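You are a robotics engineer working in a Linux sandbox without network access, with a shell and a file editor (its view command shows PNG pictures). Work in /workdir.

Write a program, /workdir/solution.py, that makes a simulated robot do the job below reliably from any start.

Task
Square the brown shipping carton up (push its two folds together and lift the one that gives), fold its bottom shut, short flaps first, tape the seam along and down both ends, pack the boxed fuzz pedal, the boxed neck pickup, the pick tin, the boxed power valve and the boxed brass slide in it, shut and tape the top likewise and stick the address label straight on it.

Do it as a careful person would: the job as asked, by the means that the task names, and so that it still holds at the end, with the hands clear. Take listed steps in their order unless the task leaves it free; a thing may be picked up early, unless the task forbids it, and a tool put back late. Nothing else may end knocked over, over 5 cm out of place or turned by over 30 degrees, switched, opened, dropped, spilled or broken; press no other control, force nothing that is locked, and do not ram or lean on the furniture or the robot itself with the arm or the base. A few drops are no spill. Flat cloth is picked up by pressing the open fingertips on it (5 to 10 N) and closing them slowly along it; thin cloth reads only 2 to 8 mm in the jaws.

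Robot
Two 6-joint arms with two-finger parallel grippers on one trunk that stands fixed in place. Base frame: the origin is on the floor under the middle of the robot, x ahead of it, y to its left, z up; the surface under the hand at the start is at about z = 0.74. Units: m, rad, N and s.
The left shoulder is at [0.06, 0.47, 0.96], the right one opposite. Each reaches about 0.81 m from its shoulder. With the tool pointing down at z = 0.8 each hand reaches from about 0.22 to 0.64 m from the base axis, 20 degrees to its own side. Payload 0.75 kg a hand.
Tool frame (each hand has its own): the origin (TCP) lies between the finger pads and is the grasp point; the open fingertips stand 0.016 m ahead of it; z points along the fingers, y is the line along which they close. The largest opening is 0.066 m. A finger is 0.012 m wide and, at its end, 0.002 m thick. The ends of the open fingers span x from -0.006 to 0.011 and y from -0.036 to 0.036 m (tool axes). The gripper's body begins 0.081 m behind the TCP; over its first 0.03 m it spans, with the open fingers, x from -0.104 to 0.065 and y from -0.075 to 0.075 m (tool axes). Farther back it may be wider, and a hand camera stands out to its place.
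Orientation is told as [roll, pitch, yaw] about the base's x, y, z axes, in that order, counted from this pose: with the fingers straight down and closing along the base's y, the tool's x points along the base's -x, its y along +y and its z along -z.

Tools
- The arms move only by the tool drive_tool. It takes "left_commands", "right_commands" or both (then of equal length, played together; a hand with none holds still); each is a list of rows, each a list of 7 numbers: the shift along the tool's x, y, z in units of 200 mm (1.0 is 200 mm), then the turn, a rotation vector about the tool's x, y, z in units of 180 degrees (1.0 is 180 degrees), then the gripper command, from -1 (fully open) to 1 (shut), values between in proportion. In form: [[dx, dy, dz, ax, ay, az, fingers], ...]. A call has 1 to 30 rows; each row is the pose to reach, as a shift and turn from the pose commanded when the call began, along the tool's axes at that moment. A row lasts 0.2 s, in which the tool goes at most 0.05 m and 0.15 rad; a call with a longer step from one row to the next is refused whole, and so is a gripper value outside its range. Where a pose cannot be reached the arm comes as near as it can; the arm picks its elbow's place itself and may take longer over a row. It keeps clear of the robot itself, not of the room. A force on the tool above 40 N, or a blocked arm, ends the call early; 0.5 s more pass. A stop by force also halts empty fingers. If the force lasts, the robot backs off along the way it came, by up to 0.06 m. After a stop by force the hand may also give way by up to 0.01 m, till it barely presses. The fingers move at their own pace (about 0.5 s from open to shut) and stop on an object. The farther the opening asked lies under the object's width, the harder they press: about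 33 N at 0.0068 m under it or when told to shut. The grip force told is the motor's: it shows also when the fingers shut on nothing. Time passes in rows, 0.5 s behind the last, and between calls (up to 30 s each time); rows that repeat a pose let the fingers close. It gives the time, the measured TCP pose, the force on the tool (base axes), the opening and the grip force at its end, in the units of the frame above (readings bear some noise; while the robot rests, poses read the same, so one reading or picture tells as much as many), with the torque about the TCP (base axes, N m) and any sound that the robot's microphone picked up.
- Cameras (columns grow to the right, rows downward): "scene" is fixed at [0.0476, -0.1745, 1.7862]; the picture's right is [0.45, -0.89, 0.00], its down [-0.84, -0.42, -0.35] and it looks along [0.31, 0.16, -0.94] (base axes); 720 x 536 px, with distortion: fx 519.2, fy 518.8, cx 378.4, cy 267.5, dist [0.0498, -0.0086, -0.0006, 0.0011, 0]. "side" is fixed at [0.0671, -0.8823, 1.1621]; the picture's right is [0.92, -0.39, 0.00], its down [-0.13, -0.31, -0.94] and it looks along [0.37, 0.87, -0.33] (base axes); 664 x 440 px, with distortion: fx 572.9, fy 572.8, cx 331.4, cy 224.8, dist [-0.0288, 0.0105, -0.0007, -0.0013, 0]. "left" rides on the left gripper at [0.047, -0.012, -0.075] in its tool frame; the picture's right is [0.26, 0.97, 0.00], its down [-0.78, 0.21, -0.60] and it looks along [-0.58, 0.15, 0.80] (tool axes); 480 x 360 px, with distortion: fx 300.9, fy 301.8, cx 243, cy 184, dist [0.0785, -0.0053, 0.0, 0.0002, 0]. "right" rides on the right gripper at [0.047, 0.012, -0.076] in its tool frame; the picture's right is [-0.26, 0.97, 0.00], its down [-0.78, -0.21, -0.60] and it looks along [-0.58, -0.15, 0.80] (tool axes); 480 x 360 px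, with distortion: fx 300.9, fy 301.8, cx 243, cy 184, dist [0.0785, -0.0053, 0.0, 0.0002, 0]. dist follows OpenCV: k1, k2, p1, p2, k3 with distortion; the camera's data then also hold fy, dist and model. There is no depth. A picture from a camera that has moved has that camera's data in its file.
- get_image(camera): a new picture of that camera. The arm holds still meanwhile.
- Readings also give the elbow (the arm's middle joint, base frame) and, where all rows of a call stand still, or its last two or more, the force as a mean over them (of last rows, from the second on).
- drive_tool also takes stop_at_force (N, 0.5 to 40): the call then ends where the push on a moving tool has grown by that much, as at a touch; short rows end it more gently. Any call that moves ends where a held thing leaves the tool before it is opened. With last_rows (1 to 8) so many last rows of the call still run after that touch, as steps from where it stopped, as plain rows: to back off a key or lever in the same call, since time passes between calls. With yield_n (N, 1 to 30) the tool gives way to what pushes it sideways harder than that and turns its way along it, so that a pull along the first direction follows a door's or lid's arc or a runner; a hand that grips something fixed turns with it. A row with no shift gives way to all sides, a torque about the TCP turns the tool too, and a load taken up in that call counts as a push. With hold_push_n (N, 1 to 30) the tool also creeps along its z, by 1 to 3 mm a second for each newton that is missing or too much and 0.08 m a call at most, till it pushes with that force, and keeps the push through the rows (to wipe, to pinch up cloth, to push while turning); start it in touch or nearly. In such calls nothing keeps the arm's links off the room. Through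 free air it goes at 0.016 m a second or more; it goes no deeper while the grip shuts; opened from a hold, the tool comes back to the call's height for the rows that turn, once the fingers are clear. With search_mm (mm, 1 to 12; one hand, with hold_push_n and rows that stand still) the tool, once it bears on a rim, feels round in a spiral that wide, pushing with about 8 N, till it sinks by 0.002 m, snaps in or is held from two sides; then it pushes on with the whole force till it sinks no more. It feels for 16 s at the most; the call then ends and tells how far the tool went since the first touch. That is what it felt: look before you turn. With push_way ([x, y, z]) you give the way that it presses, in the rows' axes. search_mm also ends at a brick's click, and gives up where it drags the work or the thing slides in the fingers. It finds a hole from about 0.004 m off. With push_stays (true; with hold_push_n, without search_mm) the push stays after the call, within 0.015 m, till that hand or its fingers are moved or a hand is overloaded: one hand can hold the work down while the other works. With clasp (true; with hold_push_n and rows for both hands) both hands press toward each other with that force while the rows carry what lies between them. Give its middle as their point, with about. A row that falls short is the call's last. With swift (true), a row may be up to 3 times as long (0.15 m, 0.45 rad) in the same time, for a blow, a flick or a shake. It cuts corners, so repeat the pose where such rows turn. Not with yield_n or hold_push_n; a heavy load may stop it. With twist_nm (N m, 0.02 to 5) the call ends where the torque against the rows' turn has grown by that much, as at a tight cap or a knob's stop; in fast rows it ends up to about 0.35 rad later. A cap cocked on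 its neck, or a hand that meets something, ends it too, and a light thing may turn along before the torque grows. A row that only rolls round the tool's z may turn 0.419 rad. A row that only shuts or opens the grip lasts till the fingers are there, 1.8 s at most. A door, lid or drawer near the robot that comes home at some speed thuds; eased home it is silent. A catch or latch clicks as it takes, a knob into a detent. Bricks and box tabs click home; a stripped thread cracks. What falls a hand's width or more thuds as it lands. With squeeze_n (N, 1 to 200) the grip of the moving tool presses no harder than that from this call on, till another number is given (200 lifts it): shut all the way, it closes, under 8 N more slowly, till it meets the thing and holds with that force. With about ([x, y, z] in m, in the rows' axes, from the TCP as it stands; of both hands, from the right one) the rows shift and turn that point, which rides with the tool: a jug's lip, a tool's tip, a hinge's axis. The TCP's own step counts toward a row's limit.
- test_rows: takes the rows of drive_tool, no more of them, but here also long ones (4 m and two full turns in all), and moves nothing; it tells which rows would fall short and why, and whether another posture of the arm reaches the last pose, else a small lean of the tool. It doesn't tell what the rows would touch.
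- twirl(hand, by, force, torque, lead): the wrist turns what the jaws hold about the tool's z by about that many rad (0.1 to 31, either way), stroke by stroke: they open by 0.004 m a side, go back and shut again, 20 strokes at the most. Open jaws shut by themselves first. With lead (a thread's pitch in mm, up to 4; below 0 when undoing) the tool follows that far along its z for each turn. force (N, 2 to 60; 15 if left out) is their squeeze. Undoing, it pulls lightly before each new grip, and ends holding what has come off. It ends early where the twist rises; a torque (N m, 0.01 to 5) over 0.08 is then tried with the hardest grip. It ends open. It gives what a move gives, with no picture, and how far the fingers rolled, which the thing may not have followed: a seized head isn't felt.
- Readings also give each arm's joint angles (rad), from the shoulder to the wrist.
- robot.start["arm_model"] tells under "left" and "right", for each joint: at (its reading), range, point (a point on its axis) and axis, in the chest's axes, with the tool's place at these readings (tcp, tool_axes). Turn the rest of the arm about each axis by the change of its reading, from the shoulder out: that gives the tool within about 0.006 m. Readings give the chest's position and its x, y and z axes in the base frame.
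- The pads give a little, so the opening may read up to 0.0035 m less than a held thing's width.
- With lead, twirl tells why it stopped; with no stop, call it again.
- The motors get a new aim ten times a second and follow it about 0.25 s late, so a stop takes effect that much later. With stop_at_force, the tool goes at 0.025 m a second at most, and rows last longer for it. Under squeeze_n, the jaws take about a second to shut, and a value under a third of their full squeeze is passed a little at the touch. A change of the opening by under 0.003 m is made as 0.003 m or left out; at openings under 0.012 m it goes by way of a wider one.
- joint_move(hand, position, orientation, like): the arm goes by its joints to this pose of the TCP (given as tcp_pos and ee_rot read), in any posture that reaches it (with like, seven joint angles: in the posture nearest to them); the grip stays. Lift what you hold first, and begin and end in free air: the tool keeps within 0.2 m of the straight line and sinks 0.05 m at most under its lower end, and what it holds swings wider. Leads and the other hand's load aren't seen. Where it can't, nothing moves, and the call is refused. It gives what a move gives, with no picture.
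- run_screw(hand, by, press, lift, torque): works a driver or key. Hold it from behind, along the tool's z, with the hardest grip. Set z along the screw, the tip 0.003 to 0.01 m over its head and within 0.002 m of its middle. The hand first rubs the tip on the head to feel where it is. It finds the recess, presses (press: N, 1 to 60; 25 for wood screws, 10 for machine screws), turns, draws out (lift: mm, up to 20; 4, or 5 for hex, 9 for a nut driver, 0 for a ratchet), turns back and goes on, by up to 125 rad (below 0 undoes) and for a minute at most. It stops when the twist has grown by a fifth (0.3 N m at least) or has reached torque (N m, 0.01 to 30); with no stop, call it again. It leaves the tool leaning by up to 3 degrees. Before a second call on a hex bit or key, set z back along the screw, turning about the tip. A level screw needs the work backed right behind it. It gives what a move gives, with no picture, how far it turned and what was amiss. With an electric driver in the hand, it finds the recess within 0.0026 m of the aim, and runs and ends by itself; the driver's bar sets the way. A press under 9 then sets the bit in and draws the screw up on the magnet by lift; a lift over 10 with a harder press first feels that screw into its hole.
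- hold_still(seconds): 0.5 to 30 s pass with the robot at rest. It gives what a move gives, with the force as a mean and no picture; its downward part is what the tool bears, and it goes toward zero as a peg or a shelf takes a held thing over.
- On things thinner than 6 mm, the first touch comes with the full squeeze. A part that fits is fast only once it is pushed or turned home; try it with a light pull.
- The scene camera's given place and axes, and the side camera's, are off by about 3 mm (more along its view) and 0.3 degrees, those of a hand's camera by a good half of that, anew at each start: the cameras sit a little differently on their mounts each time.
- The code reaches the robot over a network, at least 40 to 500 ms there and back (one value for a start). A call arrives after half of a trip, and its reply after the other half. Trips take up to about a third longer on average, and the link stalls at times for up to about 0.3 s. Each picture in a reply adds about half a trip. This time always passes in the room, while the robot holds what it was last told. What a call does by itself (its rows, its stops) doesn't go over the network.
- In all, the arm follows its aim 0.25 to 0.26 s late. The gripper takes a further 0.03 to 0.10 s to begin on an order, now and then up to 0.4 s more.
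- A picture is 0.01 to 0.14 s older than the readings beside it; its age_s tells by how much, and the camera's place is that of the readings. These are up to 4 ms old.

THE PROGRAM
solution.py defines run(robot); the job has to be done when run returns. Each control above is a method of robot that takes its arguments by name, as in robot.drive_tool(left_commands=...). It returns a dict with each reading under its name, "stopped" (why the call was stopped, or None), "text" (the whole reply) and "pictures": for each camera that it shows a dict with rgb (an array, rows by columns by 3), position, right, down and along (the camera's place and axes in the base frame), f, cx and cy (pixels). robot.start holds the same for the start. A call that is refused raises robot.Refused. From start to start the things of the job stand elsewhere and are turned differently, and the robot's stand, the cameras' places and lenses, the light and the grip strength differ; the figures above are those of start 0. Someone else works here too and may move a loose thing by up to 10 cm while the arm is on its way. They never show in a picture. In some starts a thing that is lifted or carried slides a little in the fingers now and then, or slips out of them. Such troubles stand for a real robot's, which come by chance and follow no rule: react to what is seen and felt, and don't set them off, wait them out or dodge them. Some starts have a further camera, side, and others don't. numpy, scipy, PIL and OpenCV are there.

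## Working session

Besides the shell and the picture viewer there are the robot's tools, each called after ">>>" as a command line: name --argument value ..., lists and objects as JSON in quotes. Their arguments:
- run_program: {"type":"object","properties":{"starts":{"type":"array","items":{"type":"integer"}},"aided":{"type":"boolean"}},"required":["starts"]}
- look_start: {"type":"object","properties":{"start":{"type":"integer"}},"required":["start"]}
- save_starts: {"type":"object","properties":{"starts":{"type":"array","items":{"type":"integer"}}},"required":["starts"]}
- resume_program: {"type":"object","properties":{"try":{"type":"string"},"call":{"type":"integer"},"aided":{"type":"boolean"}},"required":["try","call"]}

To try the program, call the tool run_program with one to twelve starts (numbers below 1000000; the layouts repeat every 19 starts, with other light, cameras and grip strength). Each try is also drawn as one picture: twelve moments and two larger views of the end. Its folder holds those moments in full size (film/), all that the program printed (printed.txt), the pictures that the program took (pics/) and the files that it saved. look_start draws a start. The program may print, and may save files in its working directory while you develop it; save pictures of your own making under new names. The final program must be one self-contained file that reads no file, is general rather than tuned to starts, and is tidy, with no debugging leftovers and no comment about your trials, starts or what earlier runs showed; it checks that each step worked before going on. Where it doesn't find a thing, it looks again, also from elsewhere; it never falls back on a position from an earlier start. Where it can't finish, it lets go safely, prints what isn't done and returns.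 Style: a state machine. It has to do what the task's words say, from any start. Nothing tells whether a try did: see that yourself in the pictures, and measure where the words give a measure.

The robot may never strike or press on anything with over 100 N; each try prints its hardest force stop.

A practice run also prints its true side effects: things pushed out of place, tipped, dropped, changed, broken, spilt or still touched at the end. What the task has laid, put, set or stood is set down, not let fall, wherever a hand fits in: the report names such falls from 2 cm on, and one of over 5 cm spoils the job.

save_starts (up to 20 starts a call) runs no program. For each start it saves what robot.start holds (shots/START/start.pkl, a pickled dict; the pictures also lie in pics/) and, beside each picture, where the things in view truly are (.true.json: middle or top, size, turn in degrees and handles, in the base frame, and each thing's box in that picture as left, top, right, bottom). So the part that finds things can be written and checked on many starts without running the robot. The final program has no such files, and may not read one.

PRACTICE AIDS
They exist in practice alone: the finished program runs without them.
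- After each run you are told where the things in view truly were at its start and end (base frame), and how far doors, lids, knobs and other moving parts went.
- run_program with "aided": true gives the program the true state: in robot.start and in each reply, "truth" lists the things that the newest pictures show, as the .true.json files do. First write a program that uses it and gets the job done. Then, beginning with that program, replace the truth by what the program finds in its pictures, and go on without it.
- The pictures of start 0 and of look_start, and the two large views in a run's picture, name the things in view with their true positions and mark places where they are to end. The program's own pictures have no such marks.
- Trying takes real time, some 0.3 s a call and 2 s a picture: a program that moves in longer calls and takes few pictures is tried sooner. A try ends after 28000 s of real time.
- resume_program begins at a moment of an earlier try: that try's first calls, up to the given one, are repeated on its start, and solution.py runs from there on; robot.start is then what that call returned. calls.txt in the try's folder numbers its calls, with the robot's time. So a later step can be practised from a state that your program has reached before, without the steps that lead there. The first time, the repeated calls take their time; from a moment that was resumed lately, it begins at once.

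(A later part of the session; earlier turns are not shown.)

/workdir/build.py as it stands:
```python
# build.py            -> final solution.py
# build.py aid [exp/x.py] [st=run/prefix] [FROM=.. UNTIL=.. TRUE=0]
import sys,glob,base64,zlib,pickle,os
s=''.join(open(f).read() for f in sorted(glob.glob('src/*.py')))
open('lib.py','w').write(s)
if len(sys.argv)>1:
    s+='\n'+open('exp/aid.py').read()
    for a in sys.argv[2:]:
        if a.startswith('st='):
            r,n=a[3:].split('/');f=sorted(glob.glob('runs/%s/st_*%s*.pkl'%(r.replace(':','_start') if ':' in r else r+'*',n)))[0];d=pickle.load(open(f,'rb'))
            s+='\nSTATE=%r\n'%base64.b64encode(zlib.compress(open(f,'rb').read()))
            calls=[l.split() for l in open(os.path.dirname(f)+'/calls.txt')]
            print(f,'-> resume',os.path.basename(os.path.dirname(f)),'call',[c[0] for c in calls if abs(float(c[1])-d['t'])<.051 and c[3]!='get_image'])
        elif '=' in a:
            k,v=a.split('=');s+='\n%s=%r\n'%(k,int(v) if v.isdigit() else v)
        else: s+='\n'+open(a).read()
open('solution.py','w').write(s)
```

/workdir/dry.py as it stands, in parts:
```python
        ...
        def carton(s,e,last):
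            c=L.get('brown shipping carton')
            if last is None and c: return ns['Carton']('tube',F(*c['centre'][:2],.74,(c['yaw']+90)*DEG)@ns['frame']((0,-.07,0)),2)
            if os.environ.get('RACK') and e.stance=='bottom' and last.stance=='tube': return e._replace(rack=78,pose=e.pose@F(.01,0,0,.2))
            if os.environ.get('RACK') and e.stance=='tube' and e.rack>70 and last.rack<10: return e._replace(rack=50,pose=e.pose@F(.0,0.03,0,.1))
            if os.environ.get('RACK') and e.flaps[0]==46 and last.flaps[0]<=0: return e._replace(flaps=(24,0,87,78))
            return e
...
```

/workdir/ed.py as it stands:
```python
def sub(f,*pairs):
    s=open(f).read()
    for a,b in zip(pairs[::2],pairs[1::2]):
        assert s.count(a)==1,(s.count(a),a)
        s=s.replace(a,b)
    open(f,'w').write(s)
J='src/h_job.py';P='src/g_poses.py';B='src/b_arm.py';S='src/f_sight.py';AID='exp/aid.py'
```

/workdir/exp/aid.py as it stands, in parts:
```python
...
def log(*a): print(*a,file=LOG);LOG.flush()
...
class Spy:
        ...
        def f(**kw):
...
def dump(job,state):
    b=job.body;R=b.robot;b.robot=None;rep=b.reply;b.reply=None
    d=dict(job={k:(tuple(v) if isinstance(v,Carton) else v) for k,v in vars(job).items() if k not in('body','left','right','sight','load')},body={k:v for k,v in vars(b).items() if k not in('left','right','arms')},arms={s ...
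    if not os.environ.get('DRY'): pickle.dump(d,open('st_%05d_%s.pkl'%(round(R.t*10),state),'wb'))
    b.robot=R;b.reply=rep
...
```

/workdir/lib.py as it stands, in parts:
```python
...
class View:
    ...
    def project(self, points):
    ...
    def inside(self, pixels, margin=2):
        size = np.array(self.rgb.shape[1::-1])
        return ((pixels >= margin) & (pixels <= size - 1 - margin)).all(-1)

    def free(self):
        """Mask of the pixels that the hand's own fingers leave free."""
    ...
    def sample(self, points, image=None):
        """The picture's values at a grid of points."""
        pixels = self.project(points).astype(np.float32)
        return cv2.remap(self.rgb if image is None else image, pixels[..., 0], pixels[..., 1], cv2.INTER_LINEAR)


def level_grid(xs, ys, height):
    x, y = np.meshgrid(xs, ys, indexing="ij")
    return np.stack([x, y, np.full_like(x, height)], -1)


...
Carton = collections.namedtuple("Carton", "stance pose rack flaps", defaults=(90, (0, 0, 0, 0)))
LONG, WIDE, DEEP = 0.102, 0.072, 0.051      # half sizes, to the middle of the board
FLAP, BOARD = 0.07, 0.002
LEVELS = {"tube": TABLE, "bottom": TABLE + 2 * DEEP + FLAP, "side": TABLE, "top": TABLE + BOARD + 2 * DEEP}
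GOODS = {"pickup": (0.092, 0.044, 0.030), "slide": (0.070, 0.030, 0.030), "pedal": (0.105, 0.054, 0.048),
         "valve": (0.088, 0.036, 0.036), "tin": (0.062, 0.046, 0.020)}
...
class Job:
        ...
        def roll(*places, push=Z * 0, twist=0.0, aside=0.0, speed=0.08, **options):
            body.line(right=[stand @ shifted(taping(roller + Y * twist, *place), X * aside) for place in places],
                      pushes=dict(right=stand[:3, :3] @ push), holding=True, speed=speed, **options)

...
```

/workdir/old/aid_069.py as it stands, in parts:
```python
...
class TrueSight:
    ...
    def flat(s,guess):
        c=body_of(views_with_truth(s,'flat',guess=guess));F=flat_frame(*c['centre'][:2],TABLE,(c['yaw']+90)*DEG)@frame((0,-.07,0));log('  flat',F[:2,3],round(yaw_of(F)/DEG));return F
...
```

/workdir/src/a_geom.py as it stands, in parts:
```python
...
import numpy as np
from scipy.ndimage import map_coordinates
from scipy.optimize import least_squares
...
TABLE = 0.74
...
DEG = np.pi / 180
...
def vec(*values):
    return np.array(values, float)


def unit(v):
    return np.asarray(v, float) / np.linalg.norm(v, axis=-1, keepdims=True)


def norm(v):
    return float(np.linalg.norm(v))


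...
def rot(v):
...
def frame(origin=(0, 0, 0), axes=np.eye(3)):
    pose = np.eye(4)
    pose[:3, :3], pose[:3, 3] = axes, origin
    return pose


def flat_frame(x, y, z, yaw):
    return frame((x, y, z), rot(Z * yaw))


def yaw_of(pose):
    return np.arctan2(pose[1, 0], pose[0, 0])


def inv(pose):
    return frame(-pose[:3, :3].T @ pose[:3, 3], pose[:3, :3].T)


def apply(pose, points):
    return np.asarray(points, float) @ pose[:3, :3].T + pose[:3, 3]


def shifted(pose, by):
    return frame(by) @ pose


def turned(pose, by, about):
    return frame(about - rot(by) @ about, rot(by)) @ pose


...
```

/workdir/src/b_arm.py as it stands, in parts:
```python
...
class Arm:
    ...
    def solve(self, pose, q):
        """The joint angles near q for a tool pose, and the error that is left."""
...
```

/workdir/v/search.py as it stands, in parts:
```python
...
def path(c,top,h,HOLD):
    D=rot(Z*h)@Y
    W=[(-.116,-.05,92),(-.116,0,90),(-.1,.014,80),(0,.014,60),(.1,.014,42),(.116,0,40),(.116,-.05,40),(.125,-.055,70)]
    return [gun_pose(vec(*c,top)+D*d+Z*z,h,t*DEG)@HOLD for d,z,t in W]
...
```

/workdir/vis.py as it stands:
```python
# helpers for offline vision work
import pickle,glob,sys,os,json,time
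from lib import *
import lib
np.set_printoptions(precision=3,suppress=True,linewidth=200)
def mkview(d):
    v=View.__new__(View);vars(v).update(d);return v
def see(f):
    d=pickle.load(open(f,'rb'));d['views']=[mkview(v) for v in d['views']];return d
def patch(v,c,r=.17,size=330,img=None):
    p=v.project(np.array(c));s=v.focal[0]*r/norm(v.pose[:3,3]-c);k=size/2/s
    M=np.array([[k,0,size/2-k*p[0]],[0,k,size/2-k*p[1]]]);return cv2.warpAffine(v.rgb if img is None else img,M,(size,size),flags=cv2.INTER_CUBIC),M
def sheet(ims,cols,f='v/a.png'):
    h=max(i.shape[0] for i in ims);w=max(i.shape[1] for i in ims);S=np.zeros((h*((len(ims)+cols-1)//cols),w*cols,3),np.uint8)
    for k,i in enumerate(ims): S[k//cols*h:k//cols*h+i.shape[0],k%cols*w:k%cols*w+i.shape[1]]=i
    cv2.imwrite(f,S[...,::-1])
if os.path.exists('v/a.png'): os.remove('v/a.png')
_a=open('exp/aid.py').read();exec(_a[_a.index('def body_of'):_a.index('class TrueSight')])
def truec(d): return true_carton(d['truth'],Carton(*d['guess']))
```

```bash
cd /workdir && cat > src/e2_edges.py <<'E'


# ---------------------------------------------------------------- fitting shapes to the edges in pictures
# A shape is a list of solids, each a frame, a convex outline in its xy plane, and half its height.

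TURNS = 12      # directions in which edges are told apart


def block(pose, half):
    return pose, np.array([(1, 1), (-1, 1), (-1, -1), (1, -1)]) * half[:2], half[2]


def disc(pose, radius, half_height):
    around = np.arange(16) * np.pi / 8
    return pose, radius * np.c_[np.cos(around), np.sin(around)], half_height


def edges_of(solids, spacing):
    """Points along the edges of a shape, and the way that the edge runs at each."""
    starts, ends = [], []
    for pose, outline, half in solids:
        upper, lower = (apply(pose, np.c_[outline, np.full(len(outline), z)]) for z in (half, -half))
        starts += [upper, lower, upper[:4 * (len(upper) == 4)]]
        ends += [np.roll(upper, 1, 0), np.roll(lower, 1, 0), lower[:4 * (len(upper) == 4)]]
    starts, spans = np.vstack(starts), np.vstack(ends) - np.vstack(starts)
    counts = (np.linalg.norm(spans, axis=1) / spacing + 0.47).astype(int)
    edge = np.repeat(np.arange(len(counts)), counts)
    share = (np.arange(len(edge)) - (np.cumsum(counts) - counts)[edge] + 0.5) / counts[edge]
    return starts[edge] + spans[edge] * share[:, None], unit(spans[edge])


def unhidden(points, solids, origin):
    """Which points can be seen from a place, past the solids."""
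    seen = np.ones(len(points), bool)
    for pose, outline, half in solids:
        sides = unit((outline - np.roll(outline, 1, 0))[:, ::-1] * (1, -1))
        normals = np.vstack([np.c_[sides, np.zeros(len(sides))], Z, -Z]) @ pose[:3, :3].T
        room = np.r_[(sides * outline).sum(1), half, half] - 0.0002 - normals @ (origin - pose[:3, 3])
        closing = (points - origin) @ normals.T + 1e-12
        crossed = room / closing
        seen &= np.where(closing < 0, crossed, 0).max(1) > np.where(closing > 0, crossed, 1).min(1).clip(None, 1)
    return seen


class Eye:
    """A view, with how much each pixel looks like an edge that runs in each direction."""

    def __init__(self, view):
        self.view, self.origin = view, view.pose[:3, 3]
        shades = np.log(view.rgb.astype(np.float32) + PAR["dark"])
        shades += PAR["chroma"] * (shades - shades.mean(2, keepdims=True))
        u, v = np.meshgrid(np.arange(-8, 9), np.arange(-8, 9))
        maps = []
        for turn in np.arange(TURNS) * np.pi / TURNS:
            along, across = u * np.cos(turn) + v * np.sin(turn), v * np.cos(turn) - u * np.sin(turn)
            kernel = across * np.exp(-(along / PAR["along"]) ** 2 / 2 - (across / PAR["across"]) ** 2 / 2)
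            maps.append(np.linalg.norm(cv2.filter2D(shades, -1, kernel / np.abs(kernel).sum()), axis=2))
        maps = np.dstack(maps)
        maps = (maps / (PAR["floor"] + cv2.GaussianBlur(maps.mean(2), (0, 0), PAR["wide"]))[..., None]) ** 2
        maps /= maps + PAR["half"] ** 2
        self.maps = (maps - PAR["sub"] * cv2.GaussianBlur(maps, (0, 0), 9) - PAR["bias"]) * (view.free() > 0)[..., None]
        self.blurred = cv2.GaussianBlur(self.maps, (0, 0), 2.5)

    def trace(self, points, ways):
        """The pixels of points on edges, and the edges' normals and directions in the picture."""
        pixels = self.view.project(points)
        run = self.view.project(points + ways * 0.002) - pixels + 1e-9
        turn = np.rint(np.arctan2(run[..., 1], run[..., 0]) * TURNS / np.pi).astype(int) % TURNS
        return pixels, unit(run[..., ::-1] * (1, -1)), turn

    def edginess(self, pixels, turn, blurred=False):
        rows, columns, _ = self.maps.shape
        u, v = (np.rint(pixels[..., k]).astype(int).clip(0, size - 1) for k, size in enumerate((columns, rows)))
        return (self.blurred if blurred else self.maps)[v, u, turn] * self.view.inside(pixels)


def match(eyes, solids, spacing, shifts=None):
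    """How well the pictures bear out the edges of a shape: in all, and for each point."""
    points, ways = edges_of(solids, spacing)
    found = []
    for eye, shift in zip(eyes, np.zeros(len(eyes)) if shifts is None else shifts):
        seen = unhidden(points, solids, eye.origin)
        pixels, normals, turn = eye.trace(points[seen], ways[seen])
        found.append(np.max([eye.edginess(pixels + shift + normals * t, turn) for t in (-1, 0, 1)], 0))
    found = np.concatenate(found)
    return found.sum(), found.sum() / max(1, np.count_nonzero(found))


def search(eyes, solids, spacing, about, reach, turns, step):
    """The likeliest few slides (x, y) and turns of a shape about a point."""
    slides = level_grid(*[np.arange(-reach, reach + step / 2, step)] * 2, 0).reshape(-1, 1, 3)
    scores = np.zeros((len(turns), len(slides)))
    for score, turn in zip(scores, turns):
        moved = [(turned(pose, Z * turn, about), *rest) for pose, *rest in solids]
        points, ways = edges_of(moved, spacing)
        for eye in eyes:
            seen = unhidden(points, moved, eye.origin)
            pixels = eye.view.project(points[seen] + slides)
            score += eye.edginess(pixels, eye.trace(points[seen], ways[seen])[2], True).sum(1)
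    scores = scores.reshape(len(turns), -1, int(np.sqrt(len(slides))))
    peaks = np.flatnonzero(scores == maximum_filter(scores, 5))
    peaks = peaks[np.argsort(-scores.flat[peaks])[:4]]
    return [(scores.flat[k], vec(*slides[k % len(slides), 0, :2], turns[k // len(slides)])) for k in peaks]


def fit(eyes, shape, values, spread, spacing, reaches=(4, 4, 3, 3, 2, 2, 1.5, 1.5, 1.5)):
    """Draws a shape onto the edges near it; each picture may be off by a few pixels as a whole."""
    count = len(values)
    start, spread = np.r_[values, np.zeros(2 * len(eyes))], np.r_[spread, [PAR["shift"]] * 2 * len(eyes)]
    scaled, steps = np.zeros(len(start)), np.linspace(-2.4, 2.4, 17)
    for reach in reaches:
        values = start + scaled * spread
        solids = shape(values[:count])
        points, ways = edges_of(solids, spacing)
        varied = np.array([edges_of(shape((values + by)[:count]), spacing)[0] for by in np.diag(spread / 100)[:count]])
        normal_matrix, pull = np.eye(len(start)), -scaled
        for k, eye in enumerate(eyes):
            seen, own = unhidden(points, solids, eye.origin), slice(count + 2 * k, count + 2 * k + 2)
            pixels, normals, turn = eye.trace(points[seen], ways[seen])
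            slopes = np.zeros((len(start), len(pixels)))
            slopes[:count] = ((eye.view.project(varied[:, seen]) - pixels) * normals).sum(-1) * 100
            slopes[own] = (normals * spread[own]).T
            line = pixels + values[own] + normals * (steps * reach)[:, None, None]
            odds = np.maximum(eye.edginess(line, turn), 0) ** 2 * np.exp(-steps ** 2 / 2)[:, None]
            weight = odds.sum(0) / (odds.sum(0) + PAR["out"]) / reach ** 2 / PAR["dep"]
            normal_matrix += slopes * weight @ slopes.T
            pull += slopes * weight @ (steps * reach @ odds / (odds.sum(0) + 1e-9))
        scaled = scaled + 1.4 * np.linalg.solve(normal_matrix, pull)
    values = start + scaled * spread
    return values[:count], values[count:].reshape(-1, 2)


PAR = dict(dark=15, chroma=1.5, along=2.8, across=0.9, floor=0.004, wide=5, half=2.0, sub=0.5, bias=0.08, shift=1.5, out=0.2, dep=4)
E
mv src/e2_edges.py src/f1_edges.py; mv src/f_sight.py src/f2_sight.py; sed -i "s#src/f_sight.py#src/f2_sight.py#" ed.py; echo "E='src/f1_edges.py'" >> ed.py
sed -i 's/from scipy.ndimage import map_coordinates/from scipy.ndimage import maximum_filter/' src/a_geom.py
cat > src/f2_sight.py <<'E'


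# ---------------------------------------------------------------- finding the things

def carton_shape(carton):
    """The walls and flaps of a carton."""
    stance, pose, rack, flaps = carton
    cos, sin = np.cos(rack * DEG), np.sin(rack * DEG)
    depth = WIDE * sin + BOARD * abs(cos) ** 9
    if stance in ("tube", "side"):
        pose, flaps = pose @ frame(Z * (depth + BOARD), rot(-Y * np.pi / 2)), [90 * (stance == "side")] * 4
    else:
        pose = pose @ frame(-Z * DEEP)
    solids, slant = [], vec(sin, -cos, 0)
    walls = ((vec(-depth, WIDE * cos, 0), -X, LONG, DEEP), (vec(depth, -WIDE * cos, 0), X, LONG, DEEP),
             (vec(depth - WIDE * sin, LONG, 0), np.cross(Z, slant), WIDE, DEEP - 2 * BOARD),
             (vec(WIDE * sin - depth, -LONG, 0), np.cross(slant, Z), WIDE, DEEP - 2 * BOARD))
    for (middle, outward, half, high), angle in zip(walls, flaps):
        wall = pose @ frame(middle, np.column_stack([np.cross(Z, outward), Z, outward]))
        solids.append(block(wall, (half + BOARD / 2, high, BOARD)))
        for end, fold in ((1, angle), (-1, 90 * (stance == "top"))):
            hinge = wall @ frame(Y * end * high, rot(-X * end * fold * DEG))
            solids.append(block(hinge @ frame(Y * end * (FLAP + 0.001) / 2), (half - BOARD, (FLAP + 0.001) / 2, BOARD)))
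    return solids


class Sight:
    def __init__(self, body):
        self.body = body
E
python3 build.py; cat >> vis.py <<'E'
def overlay(v,solids,c,r=.2,size=400,spacing=.006,shift=0,col=(0,255,255),img=None):
    im,M=patch(v,np.array(c),r,size,img);P,W=edges_of(solids,spacing);s=unhidden(P,solids,v.pose[:3,3]);p=(v.project(P[s])+shift)@M[:,:2].T+M[:,2]
    for q in p: 
        if abs(q).max()<2000: cv2.circle(im,(int(q[0]*8),int(q[1]*8)),5,col,-1,cv2.LINE_AA,3)
    return im
E
python3 - <<'E'
from vis import *
ims=[]
for n in ['00441','01050','02372','06796']:
    d=see('runs/090_start34/see_%s_carton.pkl'%n);c=truec(d)
    for v in d['views']: ims.append(overlay(v,carton_shape(c),c.pose[:3,3]*(1,1,0)+Z*.8,.2,380,.008))
sheet(ims,3)
E
```

```text
(no output)
```

View /workdir/v/a.png

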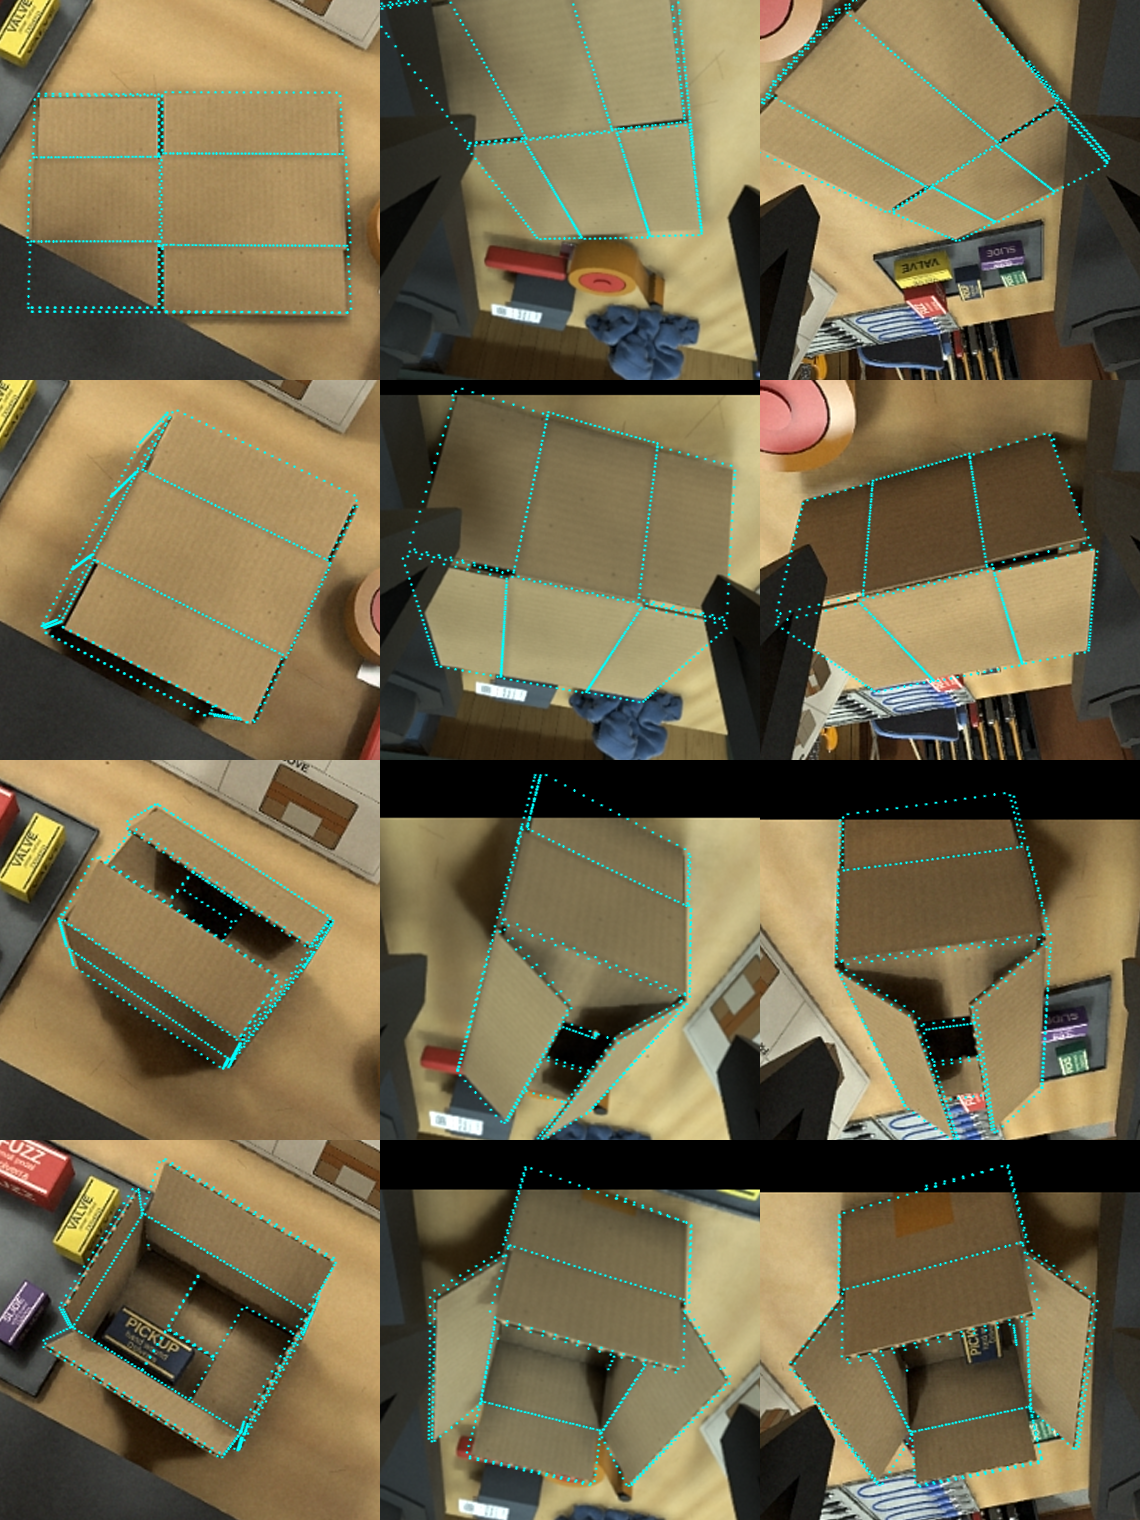

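```bash
cd /workdir && python3 - <<'E'
from ed import *
sub(S,'''            solids.append(block(hinge @ frame(Y * end * (FLAP + 0.001) / 2), (half - BOARD, (FLAP + 0.001) / 2, BOARD)))
    return solids
''','''            solids.append(block(hinge @ frame(Y * end * FLAP / 2), (half - 0.0015, FLAP / 2 + 0.001, BOARD - 0.0004)))
    return solids


def fit_carton(eyes, guess, flaps_too=False):
    """The carton that fits the pictures best near a guess, with its score in all and for each point."""
    def carton(values):
        x, y, yaw, rack, *flaps = values
        return Carton(guess.stance, flat_frame(x, y, LEVELS[guess.stance], yaw), max(rack, 2), tuple(flaps))

    values = vec(*guess.pose[:2, 3], yaw_of(guess.pose), guess.rack, *guess.flaps)
    spread = [0.02, 0.02, 0.15, 10] + [15] * 4 * flaps_too
    values[:len(spread)], shifts = fit(eyes, lambda some: carton_shape(carton([*some, *values[len(some):]])),
                                       values[:len(spread)], spread, 0.012)
    return *match(eyes, carton_shape(carton(values)), 0.012, shifts), carton(values), shifts


def find_carton(eyes, guesses):
    """Searches round each guess, and then for the angle of each flap."""
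    seeds = []
    for guess in guesses:
        middle = guess.pose[:3, 3]
        turns = np.arange(-36, 37, 6) * DEG if guess.rack < 10 else np.arange(-24, 25, 8) * DEG
        for score, (x, y, yaw) in search(eyes, carton_shape(guess), 0.024, middle, 0.12, turns, 0.01):
            seeds.append((score, guess._replace(pose=shifted(turned(guess.pose, Z * yaw, middle), (x, y, 0)))))
    seeds = [seed for _, seed in sorted(seeds, key=lambda seed: -seed[0])[:5]]
    _, quality, best, shifts = max((fit_carton(eyes, seed) for seed in guesses[:1] + seeds), key=lambda found: found[0])
    if best.stance in ("bottom", "top"):
        for k in range(4):
            tried = [best._replace(flaps=(*best.flaps[:k], angle, *best.flaps[k + 1:])) for angle in range(-60, 91, 5)]
            best = max([best] + tried, key=lambda carton: match(eyes, carton_shape(carton), 0.012, shifts)[0])
        _, quality, best, _ = fit_carton(eyes, best, True)
    return best, quality
''')
E
cat > ev.py <<'E'
# ev.py pattern [step] [K=V..]: carton vision vs truth
from vis import *
from multiprocessing import Pool
cv2.setNumThreads(1)
for a in sys.argv[1:]:
    if '=' in a: k,v=a.split('=');lib.PAR[k]=float(v)
A=[a for a in sys.argv[1:] if '=' not in a]
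MODE=os.environ.get('MODE','find')
def one(f):
    d=see(f)
    try: c=truec(d)
    except Exception: return None
    t=time.time();eyes=[Eye(v) for v in d['views']];g=Carton(*d['guess'])
    s0,q0,b0,sh=fit_carton(eyes,c)
    if MODE=='fit': b,q=b0,q0
    else: b,q=find_carton(eyes,guesses(g,None) if 'guesses' in globals() else [g])
    m=inv(c.pose)@b.pose
    return f[5:-11].replace('_start',':').replace('see_',''),c,b,q,q0,np.r_[m[:2,3]*1e3,yaw_of(m)/DEG,b.rack-c.rack,np.subtract(b.flaps,c.flaps)],time.time()-t,sh
fs=sorted(f for p in A[0].split(',') for f in glob.glob('runs/%s*/see*carton.pkl'%p))[::int(A[1]) if len(A)>1 else 1]
with Pool(2) as p: R=[r for r in p.map(one,fs,1) if r]
pickle.dump([(r[0],tuple(r[1]),tuple(r[2]),*r[3:]) for r in R],open('v/ev.pkl','wb'))
bad=lambda r:r[1].stance!=r[2].stance or (np.abs(r[5])>[6,6,3.5,5,14,14,20,20]).any()
for r in [r for r in R if bad(r)][:int(os.environ.get('N',25))]: print(r[0],r[1].stance,r[2].stance,round(r[1].rack),np.round(r[1].flaps).astype(int),'err',r[5].round().astype(int),'q %.2f/%.2f'%r[3:5])
for st in ('flat','tube','bottom','side','top'):
    G=[r for r in R if (('flat' if r[1].rack<8 else r[1].stance)==st)];g=[r for r in G if not bad(r)]
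    if g: E=np.array([r[5] for r in g]);print(st,len(g),'/',len(G),'mean',E.mean(0).round(1),'sd',E.std(0).round(1),'q',np.percentile([r[3] for r in g],[0,10,50]).round(2))
print('time',np.mean([r[6] for r in R]).round(1),'shift rms',np.sqrt(np.mean([r[7]**2 for r in R],(0,2))).round(1))
E
python3 build.py; export OMP_NUM_THREADS=1 OPENBLAS_NUM_THREADS=1; time MODE=fit python3 ev.py 090 3; time python3 ev.py 090 3
```

```text
090:33/00617 tube tube 2 [0 0 0 0] err [9 4 0 0 0 0 0 0] q 0.45/0.45
090:33/01840 bottom bottom 87 [45  0 88 84] err [ 7  2  0 -1  0  0  0  0] q 0.50/0.50
090:33/02571 bottom bottom 87 [52 44 89 88] err [ 5 -9 -1  0  0  0  0  0] q 0.53/0.53
090:33/04416 side side 87 [0 0 0 0] err [7 1 0 0 0 0 0 0] q 0.45/0.45
090:33/05152 top top 93 [-33 -33   0   0] err [8 0 0 0 0 0 0 0] q 0.46/0.46
090:33/05745 top top 93 [-25 -30   0   0] err [8 1 1 0 0 0 0 0] q 0.45/0.45
090:33/06338 top top 93 [-35 -35   0   0] err [7 1 0 0 0 0 0 0] q 0.46/0.46
090:37/00555 tube tube 2 [0 0 0 0] err [-5  8  0  0  0  0  0  0] q 0.46/0.46
090:37/04756 top top 93 [0 1 2 1] err [-7  2  0  1  0  0  0  0] q 0.49/0.49
090:37/06464 top top 93 [-28 -35   2  -1] err [-6  2  0  0  0  0  0  0] q 0.50/0.50
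flat 6 / 8 mean [ 1.7  1.  -0.5  0.   0.   0.   0.   0. ] sd [2.4 2.7 0.6 0.1 0.  0.  0.  0. ] q [0.4  0.41 0.43]
tube 3 / 3 mean [ 1.4  1.1 -0.4  0.3  0.   0.   0.   0. ] sd [2.2 1.7 0.5 0.3 0.  0.  0.  0. ] q [0.47 0.47 0.5 ]
bottom 16 / 18 mean [-0.4 -0.8 -0.3  0.1  0.   0.   0.   0. ] sd [2.4 2.6 0.4 0.5 0.  0.  0.  0. ] q [0.41 0.42 0.5 ]
side 1 / 2 mean [-2.7  0.2  1.1 -0.1  0.   0.   0.   0. ] sd [0. 0. 0. 0. 0. 0. 0. 0.] q [0.48 0.48 0.48]
top 31 / 36 mean [-0.4 -0.7 -0.2  0.   0.   0.   0.   0. ] sd [2.4 2.3 0.6 0.4 0.  0.  0.  0. ] q [0.43 0.44 0.51]
time 1.4 shift rms [0.8 0.9 1.2]
090:19/02781 bottom bottom 88 [53 45 88 88] err [   2   -2   -1    0    0    1 -131    0] q 0.46/0.51
090:19/04573 bottom bottom 87 [90 90 90 90] err [   1   -3   -1    0  -62  -32  -10 -130] q 0.39/0.42
090:19/10211 top top 92 [90 90 90 90] err [ -1  -3  -1   0 -16 -16 -15 -74] q 0.42/0.44
090:22/03679 bottom bottom 87 [90 90 90 90] err [  -3    1   -1    0  -13  -90 -105  -66] q 0.44/0.45
090:22/08857 top top 92 [90 90 90 90] err [  -4    1   -1    1  -15  -15 -103  -70] q 0.42/0.44
090:26/04954 bottom bottom 89 [90 90 90 90] err [ -3  -3  -1   0 -12 -90 -94 -73] q 0.38/0.41
090:26/09405 top top 91 [52 43 87 87] err [  0  -3  -1   0   2   0   1 -22] q 0.49/0.51
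090:26/11348 top top 91 [90 90 90 90] err [ -3  -3  -1   0 -77  -2 -56 -46] q 0.40/0.44
090:29/02055 bottom bottom 87 [53 45 89 88] err [  -3    0    0    0    0    1 -131    1] q 0.47/0.53
090:29/08200 top top 92 [52 44 88 89] err [  -4    2    1    1    1    0 -127  -22] q 0.48/0.56
090:31/02829 bottom bottom 88 [53 46 88 88] err [   3    3    0    0   -1    0   -1 -131] q 0.48/0.54
090:31/04961 bottom bottom 88 [90 90 90 90] err [   4    2   -1    0  -70  -30   -8 -131] q 0.39/0.44
090:33/00617 tube tube 2 [0 0 0 0] err [9 4 0 0 0 0 0 0] q 0.45/0.45
090:33/01840 bottom bottom 87 [45  0 88 84] err [ 7  2  0 -1  2  1  1  1] q 0.50/0.50
090:33/02571 bottom bottom 87 [52 44 89 88] err [  4  -9   0   0   2   1   9 -25] q 0.50/0.53
090:33/04416 side side 87 [0 0 0 0] err [7 1 0 0 0 0 0 0] q 0.46/0.45
090:33/05152 top top 93 [-33 -33   0   0] err [8 1 0 0 0 2 1 1] q 0.47/0.46
090:33/05745 top top 93 [-25 -30   0   0] err [8 1 1 0 0 2 1 1] q 0.45/0.45
090:33/06338 top top 93 [-35 -35   0   0] err [7 1 0 0 1 2 1 1] q 0.46/0.46
090:34/02584 bottom bottom 87 [52 44 89 88] err [ -1  -4  -1   0   2   1  -1 -69] q 0.46/0.50
090:34/05654 bottom bottom 87 [90 90 90 90] err [ -1  -3   0   1   3 -30  -4  -2] q 0.46/0.43
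090:34/09164 top top 93 [ 43 -26  83  88] err [  0  -2   0   1   2   0 -70   1] q 0.50/0.53
090:34/11336 top top 93 [90 90 90 90] err [ -1  -2  -1   1 -18 -36 -59 -70] q 0.40/0.43
090:37/00555 tube tube 2 [0 0 0 0] err [-5  8  0  0  0  0  0  0] q 0.46/0.46
090:37/01904 bottom bottom 88 [44  1 88 84] err [-6  2  0  0  1  0  1  1] q 0.53/0.52
flat 6 / 8 mean [ 1.7  0.7 -0.5  0.   0.   0.   0.   0. ] sd [2.4 2.8 0.6 0.1 0.  0.  0.  0. ] q [0.4  0.42 0.43]
tube 3 / 3 mean [ 1.4  1.1 -0.4  0.3  0.   0.   0.   0. ] sd [2.2 1.6 0.5 0.4 0.  0.  0.  0. ] q [0.47 0.47 0.5 ]
bottom 6 / 18 mean [-0.3 -1.3 -0.2 -0.1 -1.3 -2.2 -0.4  0.9] sd [1.1 3.  0.2 0.6 5.6 5.  1.8 2.1] q [0.48 0.48 0.51]
side 1 / 2 mean [-2.7  0.2  1.1 -0.1  0.   0.   0.   0. ] sd [0. 0. 0. 0. 0. 0. 0. 0.] q [0.48 0.48 0.48]
top 24 / 36 mean [-0.2 -0.5 -0.1 -0.1  0.4  0.5  0.6 -0.7] sd [2.4 2.4 0.6 0.5 0.9 1.  0.8 3.9] q [0.43 0.46 0.51]
time 3.3 shift rms [0.8 0.9 1.2]
real	0m48.237s
user	1m32.137s
sys	0m0.901s

real	1m53.364s
user	3m34.554s
sys	0m1.151s
```

```bash
cd /workdir && cat > ed1.py <<'E'
from vis import *
from multiprocessing import Pool
cv2.setNumThreads(1)
fs=sorted(glob.glob('runs/090*/see*carton.pkl'))[::9]
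D=[]
for f in fs:
    d=see(f);c=truec(d);eyes=[Eye(v) for v in d['views']];s,q,b,sh=fit_carton(eyes,c);D.append((d['views'],b,sh))
def vals(eyes,b,sh):
    S=carton_shape(b);P,W=edges_of(S,.012);T=[];F=[];rng=np.random.default_rng(0)
    for e,s in zip(eyes,sh):
        m=unhidden(P,S,e.origin);p,n,t=e.trace(P[m],W[m])
        T.append(np.max([e.edginess(p+s+n*k,t) for k in(-1,0,1)],0))
        for r in range(4): o=rng.uniform(5,25,(len(p),1))*rng.choice([-1,1],(len(p),1));F.append(np.max([e.edginess(p+s+n*(k+o),t) for k in(-1,0,1)],0))
    T,F=np.concatenate(T),np.concatenate(F);return T[T!=0],F[F!=0]
def ev(ch):
    old=dict(lib.PAR);lib.PAR.update(ch);R=[vals([Eye(v) for v in V],b,sh) for V,b,sh in D];lib.PAR.update(old)
    T,F=(np.concatenate([r[k] for r in R]) for k in(0,1))
    return ch,'T %.2f±%.2f F %.2f±%.2f d %.2f'%(T.mean(),T.std(),F.mean(),F.std(),(T.mean()-F.mean())/np.sqrt((T.var()+F.var())/2)),np.percentile(T,[10,25,50,75]).round(2),np.percentile(F,[25,50,75,90]).round(2)
with Pool(2) as p:
    for r in p.map(ev,eval(sys.argv[1]),1): print(*r)
E
export OMP_NUM_THREADS=1 OPENBLAS_NUM_THREADS=1; time python3 ed1.py "[{},dict(chroma=0),dict(chroma=.7),dict(dark=40),dict(along=4),dict(across=1.2),dict(across=.7),dict(floor=.002),dict(floor=.008),dict(wide=3),dict(wide=9),dict(half=1.3),dict(half=2.8),dict(sub=0),dict(sub=1)]"
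```

```text
{} T 0.46±0.25 F 0.03±0.19 d 1.92 [0.04 0.32 0.54 0.67] [-0.1  -0.03  0.09  0.3 ]
{'chroma': 0} T 0.48±0.26 F 0.04±0.20 d 1.91 [0.03 0.33 0.56 0.68] [-0.1  -0.04  0.1   0.32]
{'chroma': 0.7} T 0.47±0.26 F 0.03±0.20 d 1.92 [0.04 0.33 0.55 0.68] [-0.1  -0.04  0.1   0.31]
{'dark': 40} T 0.46±0.25 F 0.03±0.19 d 1.93 [0.04 0.31 0.53 0.67] [-0.1  -0.04  0.08  0.29]
{'along': 4} T 0.47±0.25 F 0.03±0.19 d 1.97 [0.05 0.33 0.55 0.68] [-0.1  -0.03  0.09  0.3 ]
{'across': 1.2} T 0.43±0.24 F 0.03±0.19 d 1.88 [0.03 0.29 0.5  0.63] [-0.1  -0.04  0.09  0.3 ]
{'across': 0.7} T 0.48±0.26 F 0.04±0.20 d 1.92 [0.04 0.32 0.56 0.69] [-0.09 -0.03  0.1   0.31]
{'floor': 0.002} T 0.47±0.25 F 0.05±0.20 d 1.89 [0.05 0.33 0.55 0.67] [-0.1  -0.02  0.12  0.33]
{'floor': 0.008} T 0.45±0.26 F 0.02±0.19 d 1.93 [0.02 0.29 0.52 0.67] [-0.1  -0.05  0.05  0.28]
{'wide': 3} T 0.42±0.23 F 0.05±0.17 d 1.86 [0.04 0.28 0.48 0.61] [-0.08 -0.    0.12  0.28]
{'wide': 9} T 0.49±0.27 F 0.02±0.21 d 1.98 [0.03 0.35 0.58 0.71] [-0.11 -0.06  0.05  0.34]
{'half': 1.3} T 0.54±0.23 F 0.10±0.23 d 1.90 [0.16 0.46 0.62 0.7 ] [-0.08  0.04  0.23  0.45]
{'half': 2.8} T 0.38±0.25 F -0.01±0.16 d 1.83 [-0.02  0.19  0.42  0.6 ] [-0.1  -0.06  0.02  0.18]
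{'sub': 0} T 0.57±0.26 F 0.11±0.21 d 1.94 [0.13 0.42 0.65 0.78] [-0.03  0.04  0.17  0.41]
{'sub': 1} T 0.36±0.25 F -0.04±0.18 d 1.87 [-0.05  0.22  0.43  0.56] [-0.16 -0.1   0.02  0.2 ]
real	4m35.109s
user	8m2.214s
sys	0m0.448s
```

```bash
cd /workdir && ls runs/090_start34/see* | sed 's/.*_\([a-z]*\).pkl/\1/' | sort | uniq -c | xargs; ls -d runs/07* runs/08* | xargs; python3 - <<'E'
from vis import *
ims=[]
for f in sorted(glob.glob('runs/090_start34/see*roller*'))[:2]+sorted(glob.glob('runs/090_start26/see*roller*'))[-2:-1]:
    d=see(f);ims.append(d['views'][0].rgb)
for f in sorted(glob.glob('runs/090_start34/see*held*'))+sorted(glob.glob('runs/090_start26/see*held*')):
    d=see(f);ims.append(d['views'][1].rgb)
ims.append(patch(d['views'][0],d['guess'][:3,3],.2,360)[0])
for f in sorted(glob.glob('runs/090_start34/see*gun*'))[1:2]:
    d=see(f);ims.append(d['views'][1].rgb)
for f in sorted(glob.glob('runs/090_start22/see*good*'))[1:5:3]:
    d=see(f);ims.append(d['views'][0].rgb)
sheet(ims,3)
E
```

```text
26 carton 4 gun 1 held 2 label 1 pedal 1 pickup 6 roller 1 slide 1 survey 1 tin 3 valve
runs/070_start2 runs/071_start8 runs/072_start8 runs/073_start0 runs/073_start13 runs/073_start16 runs/073_start2 runs/073_start4 runs/073_start8 runs/074_start16 runs/075_start0 runs/076_start0 runs/077_start0 runs/078_start1 runs/078_start13 runs/078_start16 runs/078_start17 runs/078_start2 runs/078_start4 runs/078_start5 runs/078_start9 runs/079_start13 runs/080_start13 runs/081_start13 runs/082_start13 runs/083_start13 runs/084_start13 runs/085_start17 runs/086_start2 runs/087_start2 runs/088_start1 runs/089_start1
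```

View /workdir/v/a.png

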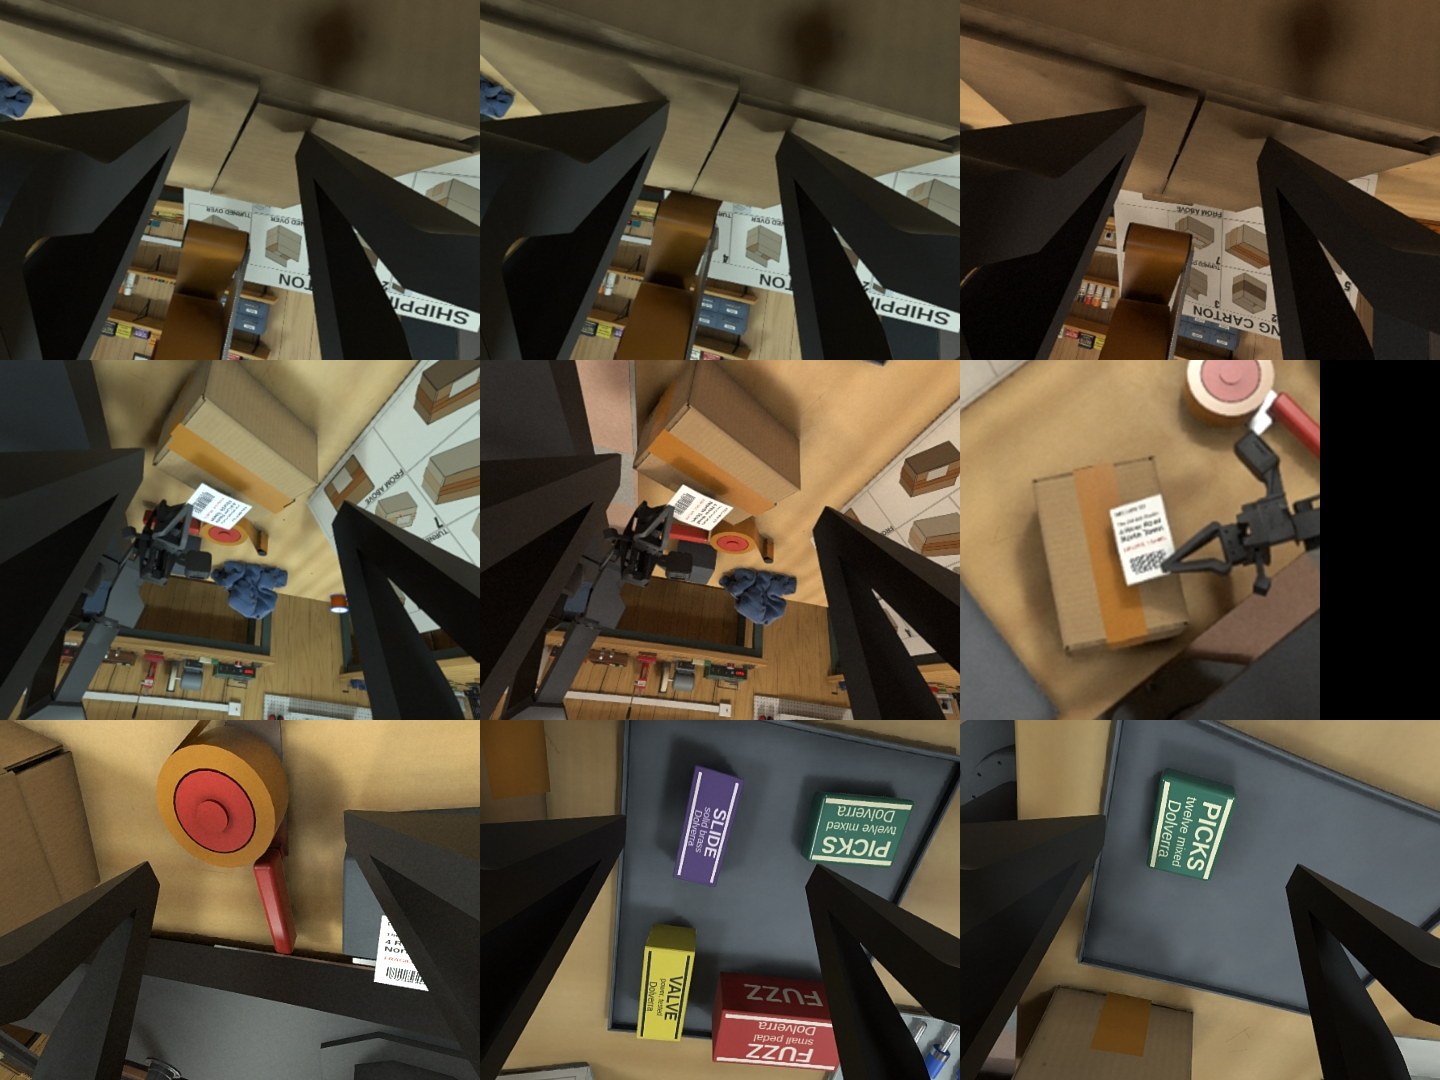

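```bash
cd /workdir && cat >> vis.py <<'E'
NAMES=dict(pickup='boxed neck pickup',slide='boxed brass slide',pedal='boxed fuzz pedal',valve='boxed power valve',tin='pick tin')
def trueg(T,n):
    o=T.get(NAMES[n]);return o and flat_frame(*o['centre'][:2],o['foot_top_z'][1],o['yaw']*DEG)
E
python3 - <<'E'
from vis import *
ims=[]
for r in ('090_start29','078_start13','090_start31'):
  for n in GOODS:
    fs=sorted(glob.glob('runs/%s/see*good_%s*'%(r,n)))
    if not fs: ims.append(np.zeros((9,9,3),np.uint8));continue
    d=see(fs[0]);G=trueg(d['truth'],n)
    g=apply(G,level_grid(np.arange(-.065,.065,.0005),np.arange(-.04,.04,.0005),0)).transpose(1,0,2)[::-1]
    ims.append(d['views'][0].sample(np.ascontiguousarray(g)))
sheet(ims,5)
E
python3 - <<'E'
import sys; sys.path.insert(0,'/workdir')
from vis import *
# colours relative to bench
rows={}
for f in sorted(glob.glob('runs/0[79]*/see_survey.pkl')):
    d=see(f);T=d['truth']
    for v in [d['views'][0]]+[v for v in d['views'] if v.camera=='left'][:4]:
        g=level_grid(np.arange(.25,.6,.01),np.arange(-.3,.3,.01),TABLE);ok=v.inside(v.project(g))&(v.sample(g,v.free())>0)
        if ok.sum()<200: continue
        L=np.log(v.sample(g).astype(float)+8)[ok];L=L[L.mean(1)>np.median(L.mean(1))];w=np.median(L,0)
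        ch=lambda c:(c[0]-c[1],c[2]-c[1],c.mean())
        rows.setdefault('bench',[]).append(ch(w))
        for n in GOODS:
            G=trueg(T,n)
            if G is None: continue
            p=apply(G,level_grid(np.linspace(-.45,.45,15)*GOODS[n][0],np.linspace(-.3,.3,9)*GOODS[n][1],0))
            if not(v.inside(v.project(p)).all() and v.sample(p,v.free()).all()): continue
            rows.setdefault(n+('S' if v.camera=='scene' else ''),[]).append(ch(np.median(np.log(v.sample(p).astype(float)+8).reshape(-1,3),0)-w))
        o=T.get('order tray')
        if o:
            p=level_grid(np.linspace(-.1,.1,15),np.linspace(-.09,.09,9),.744)+(*o['centre'][:2],0)
            if v.inside(v.project(p)).all(): rows.setdefault('tray',[]).append(ch(np.median(np.log(v.sample(p).astype(float)+8).reshape(-1,3),0)-w))
for k,r in sorted(rows.items()): print(k,len(r),*np.percentile(r,[3,50,97],axis=0).T.round(2))
E
```

```text
bench 88 [0.09 0.16 0.25] [-0.41 -0.35 -0.28] [4.8  5.   5.23]
pedal 34 [0.49 0.65 0.72] [0.2  0.27 0.31] [-0.37 -0.29 -0.13]
pedalS 22 [0.38 0.54 0.64] [0.24 0.27 0.29] [-0.31 -0.16 -0.07]
pickup 28 [-0.26 -0.21 -0.14] [0.22 0.4  0.55] [-0.69 -0.43 -0.25]
pickupS 22 [-0.24 -0.2  -0.11] [0.22 0.31 0.49] [-0.52 -0.36 -0.19]
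slide 27 [-0.08 -0.    0.06] [0.56 0.7  0.75] [-0.4  -0.22 -0.08]
slideS 22 [-0.05 -0.02  0.02] [0.56 0.64 0.74] [-0.34 -0.17 -0.05]
tin 17 [-0.53 -0.46 -0.41] [0.12 0.16 0.21] [-0.4  -0.19 -0.09]
tinS 22 [-0.47 -0.44 -0.4 ] [0.13 0.16 0.19] [-0.29 -0.11 -0.03]
tray 51 [-0.2  -0.18 -0.04] [0.2  0.32 0.4 ] [-1.03 -0.5  -0.35]
valve 44 [-0.14 -0.1  -0.08] [-0.53 -0.42 -0.28] [0.02 0.1  0.23]
valveS 22 [-0.19 -0.12 -0.09] [-0.49 -0.42 -0.28] [0.05 0.13 0.24]
```

View /workdir/v/a.png

```text
The path /workdir/v/a.png does not exist. Please provide a valid path.
```

```bash
cd /workdir && python3 - <<'E'
from vis import *
ims=[]
for r in ('090_start29','078_start13','090_start31'):
  for n in GOODS:
    fs=sorted(glob.glob('runs/%s/see*good_%s*'%(r,n)))
    if not fs: continue
    d=see(fs[0]);G=trueg(d['truth'],n)
    g=apply(G,level_grid(np.arange(-.065,.065,.0005),np.arange(-.04,.04,.0005),0)).transpose(1,0,2)[::-1]
    ims.append(d['views'][0].sample(np.ascontiguousarray(g)))
sheet(ims,5)
E
```

```text
(no output)
```

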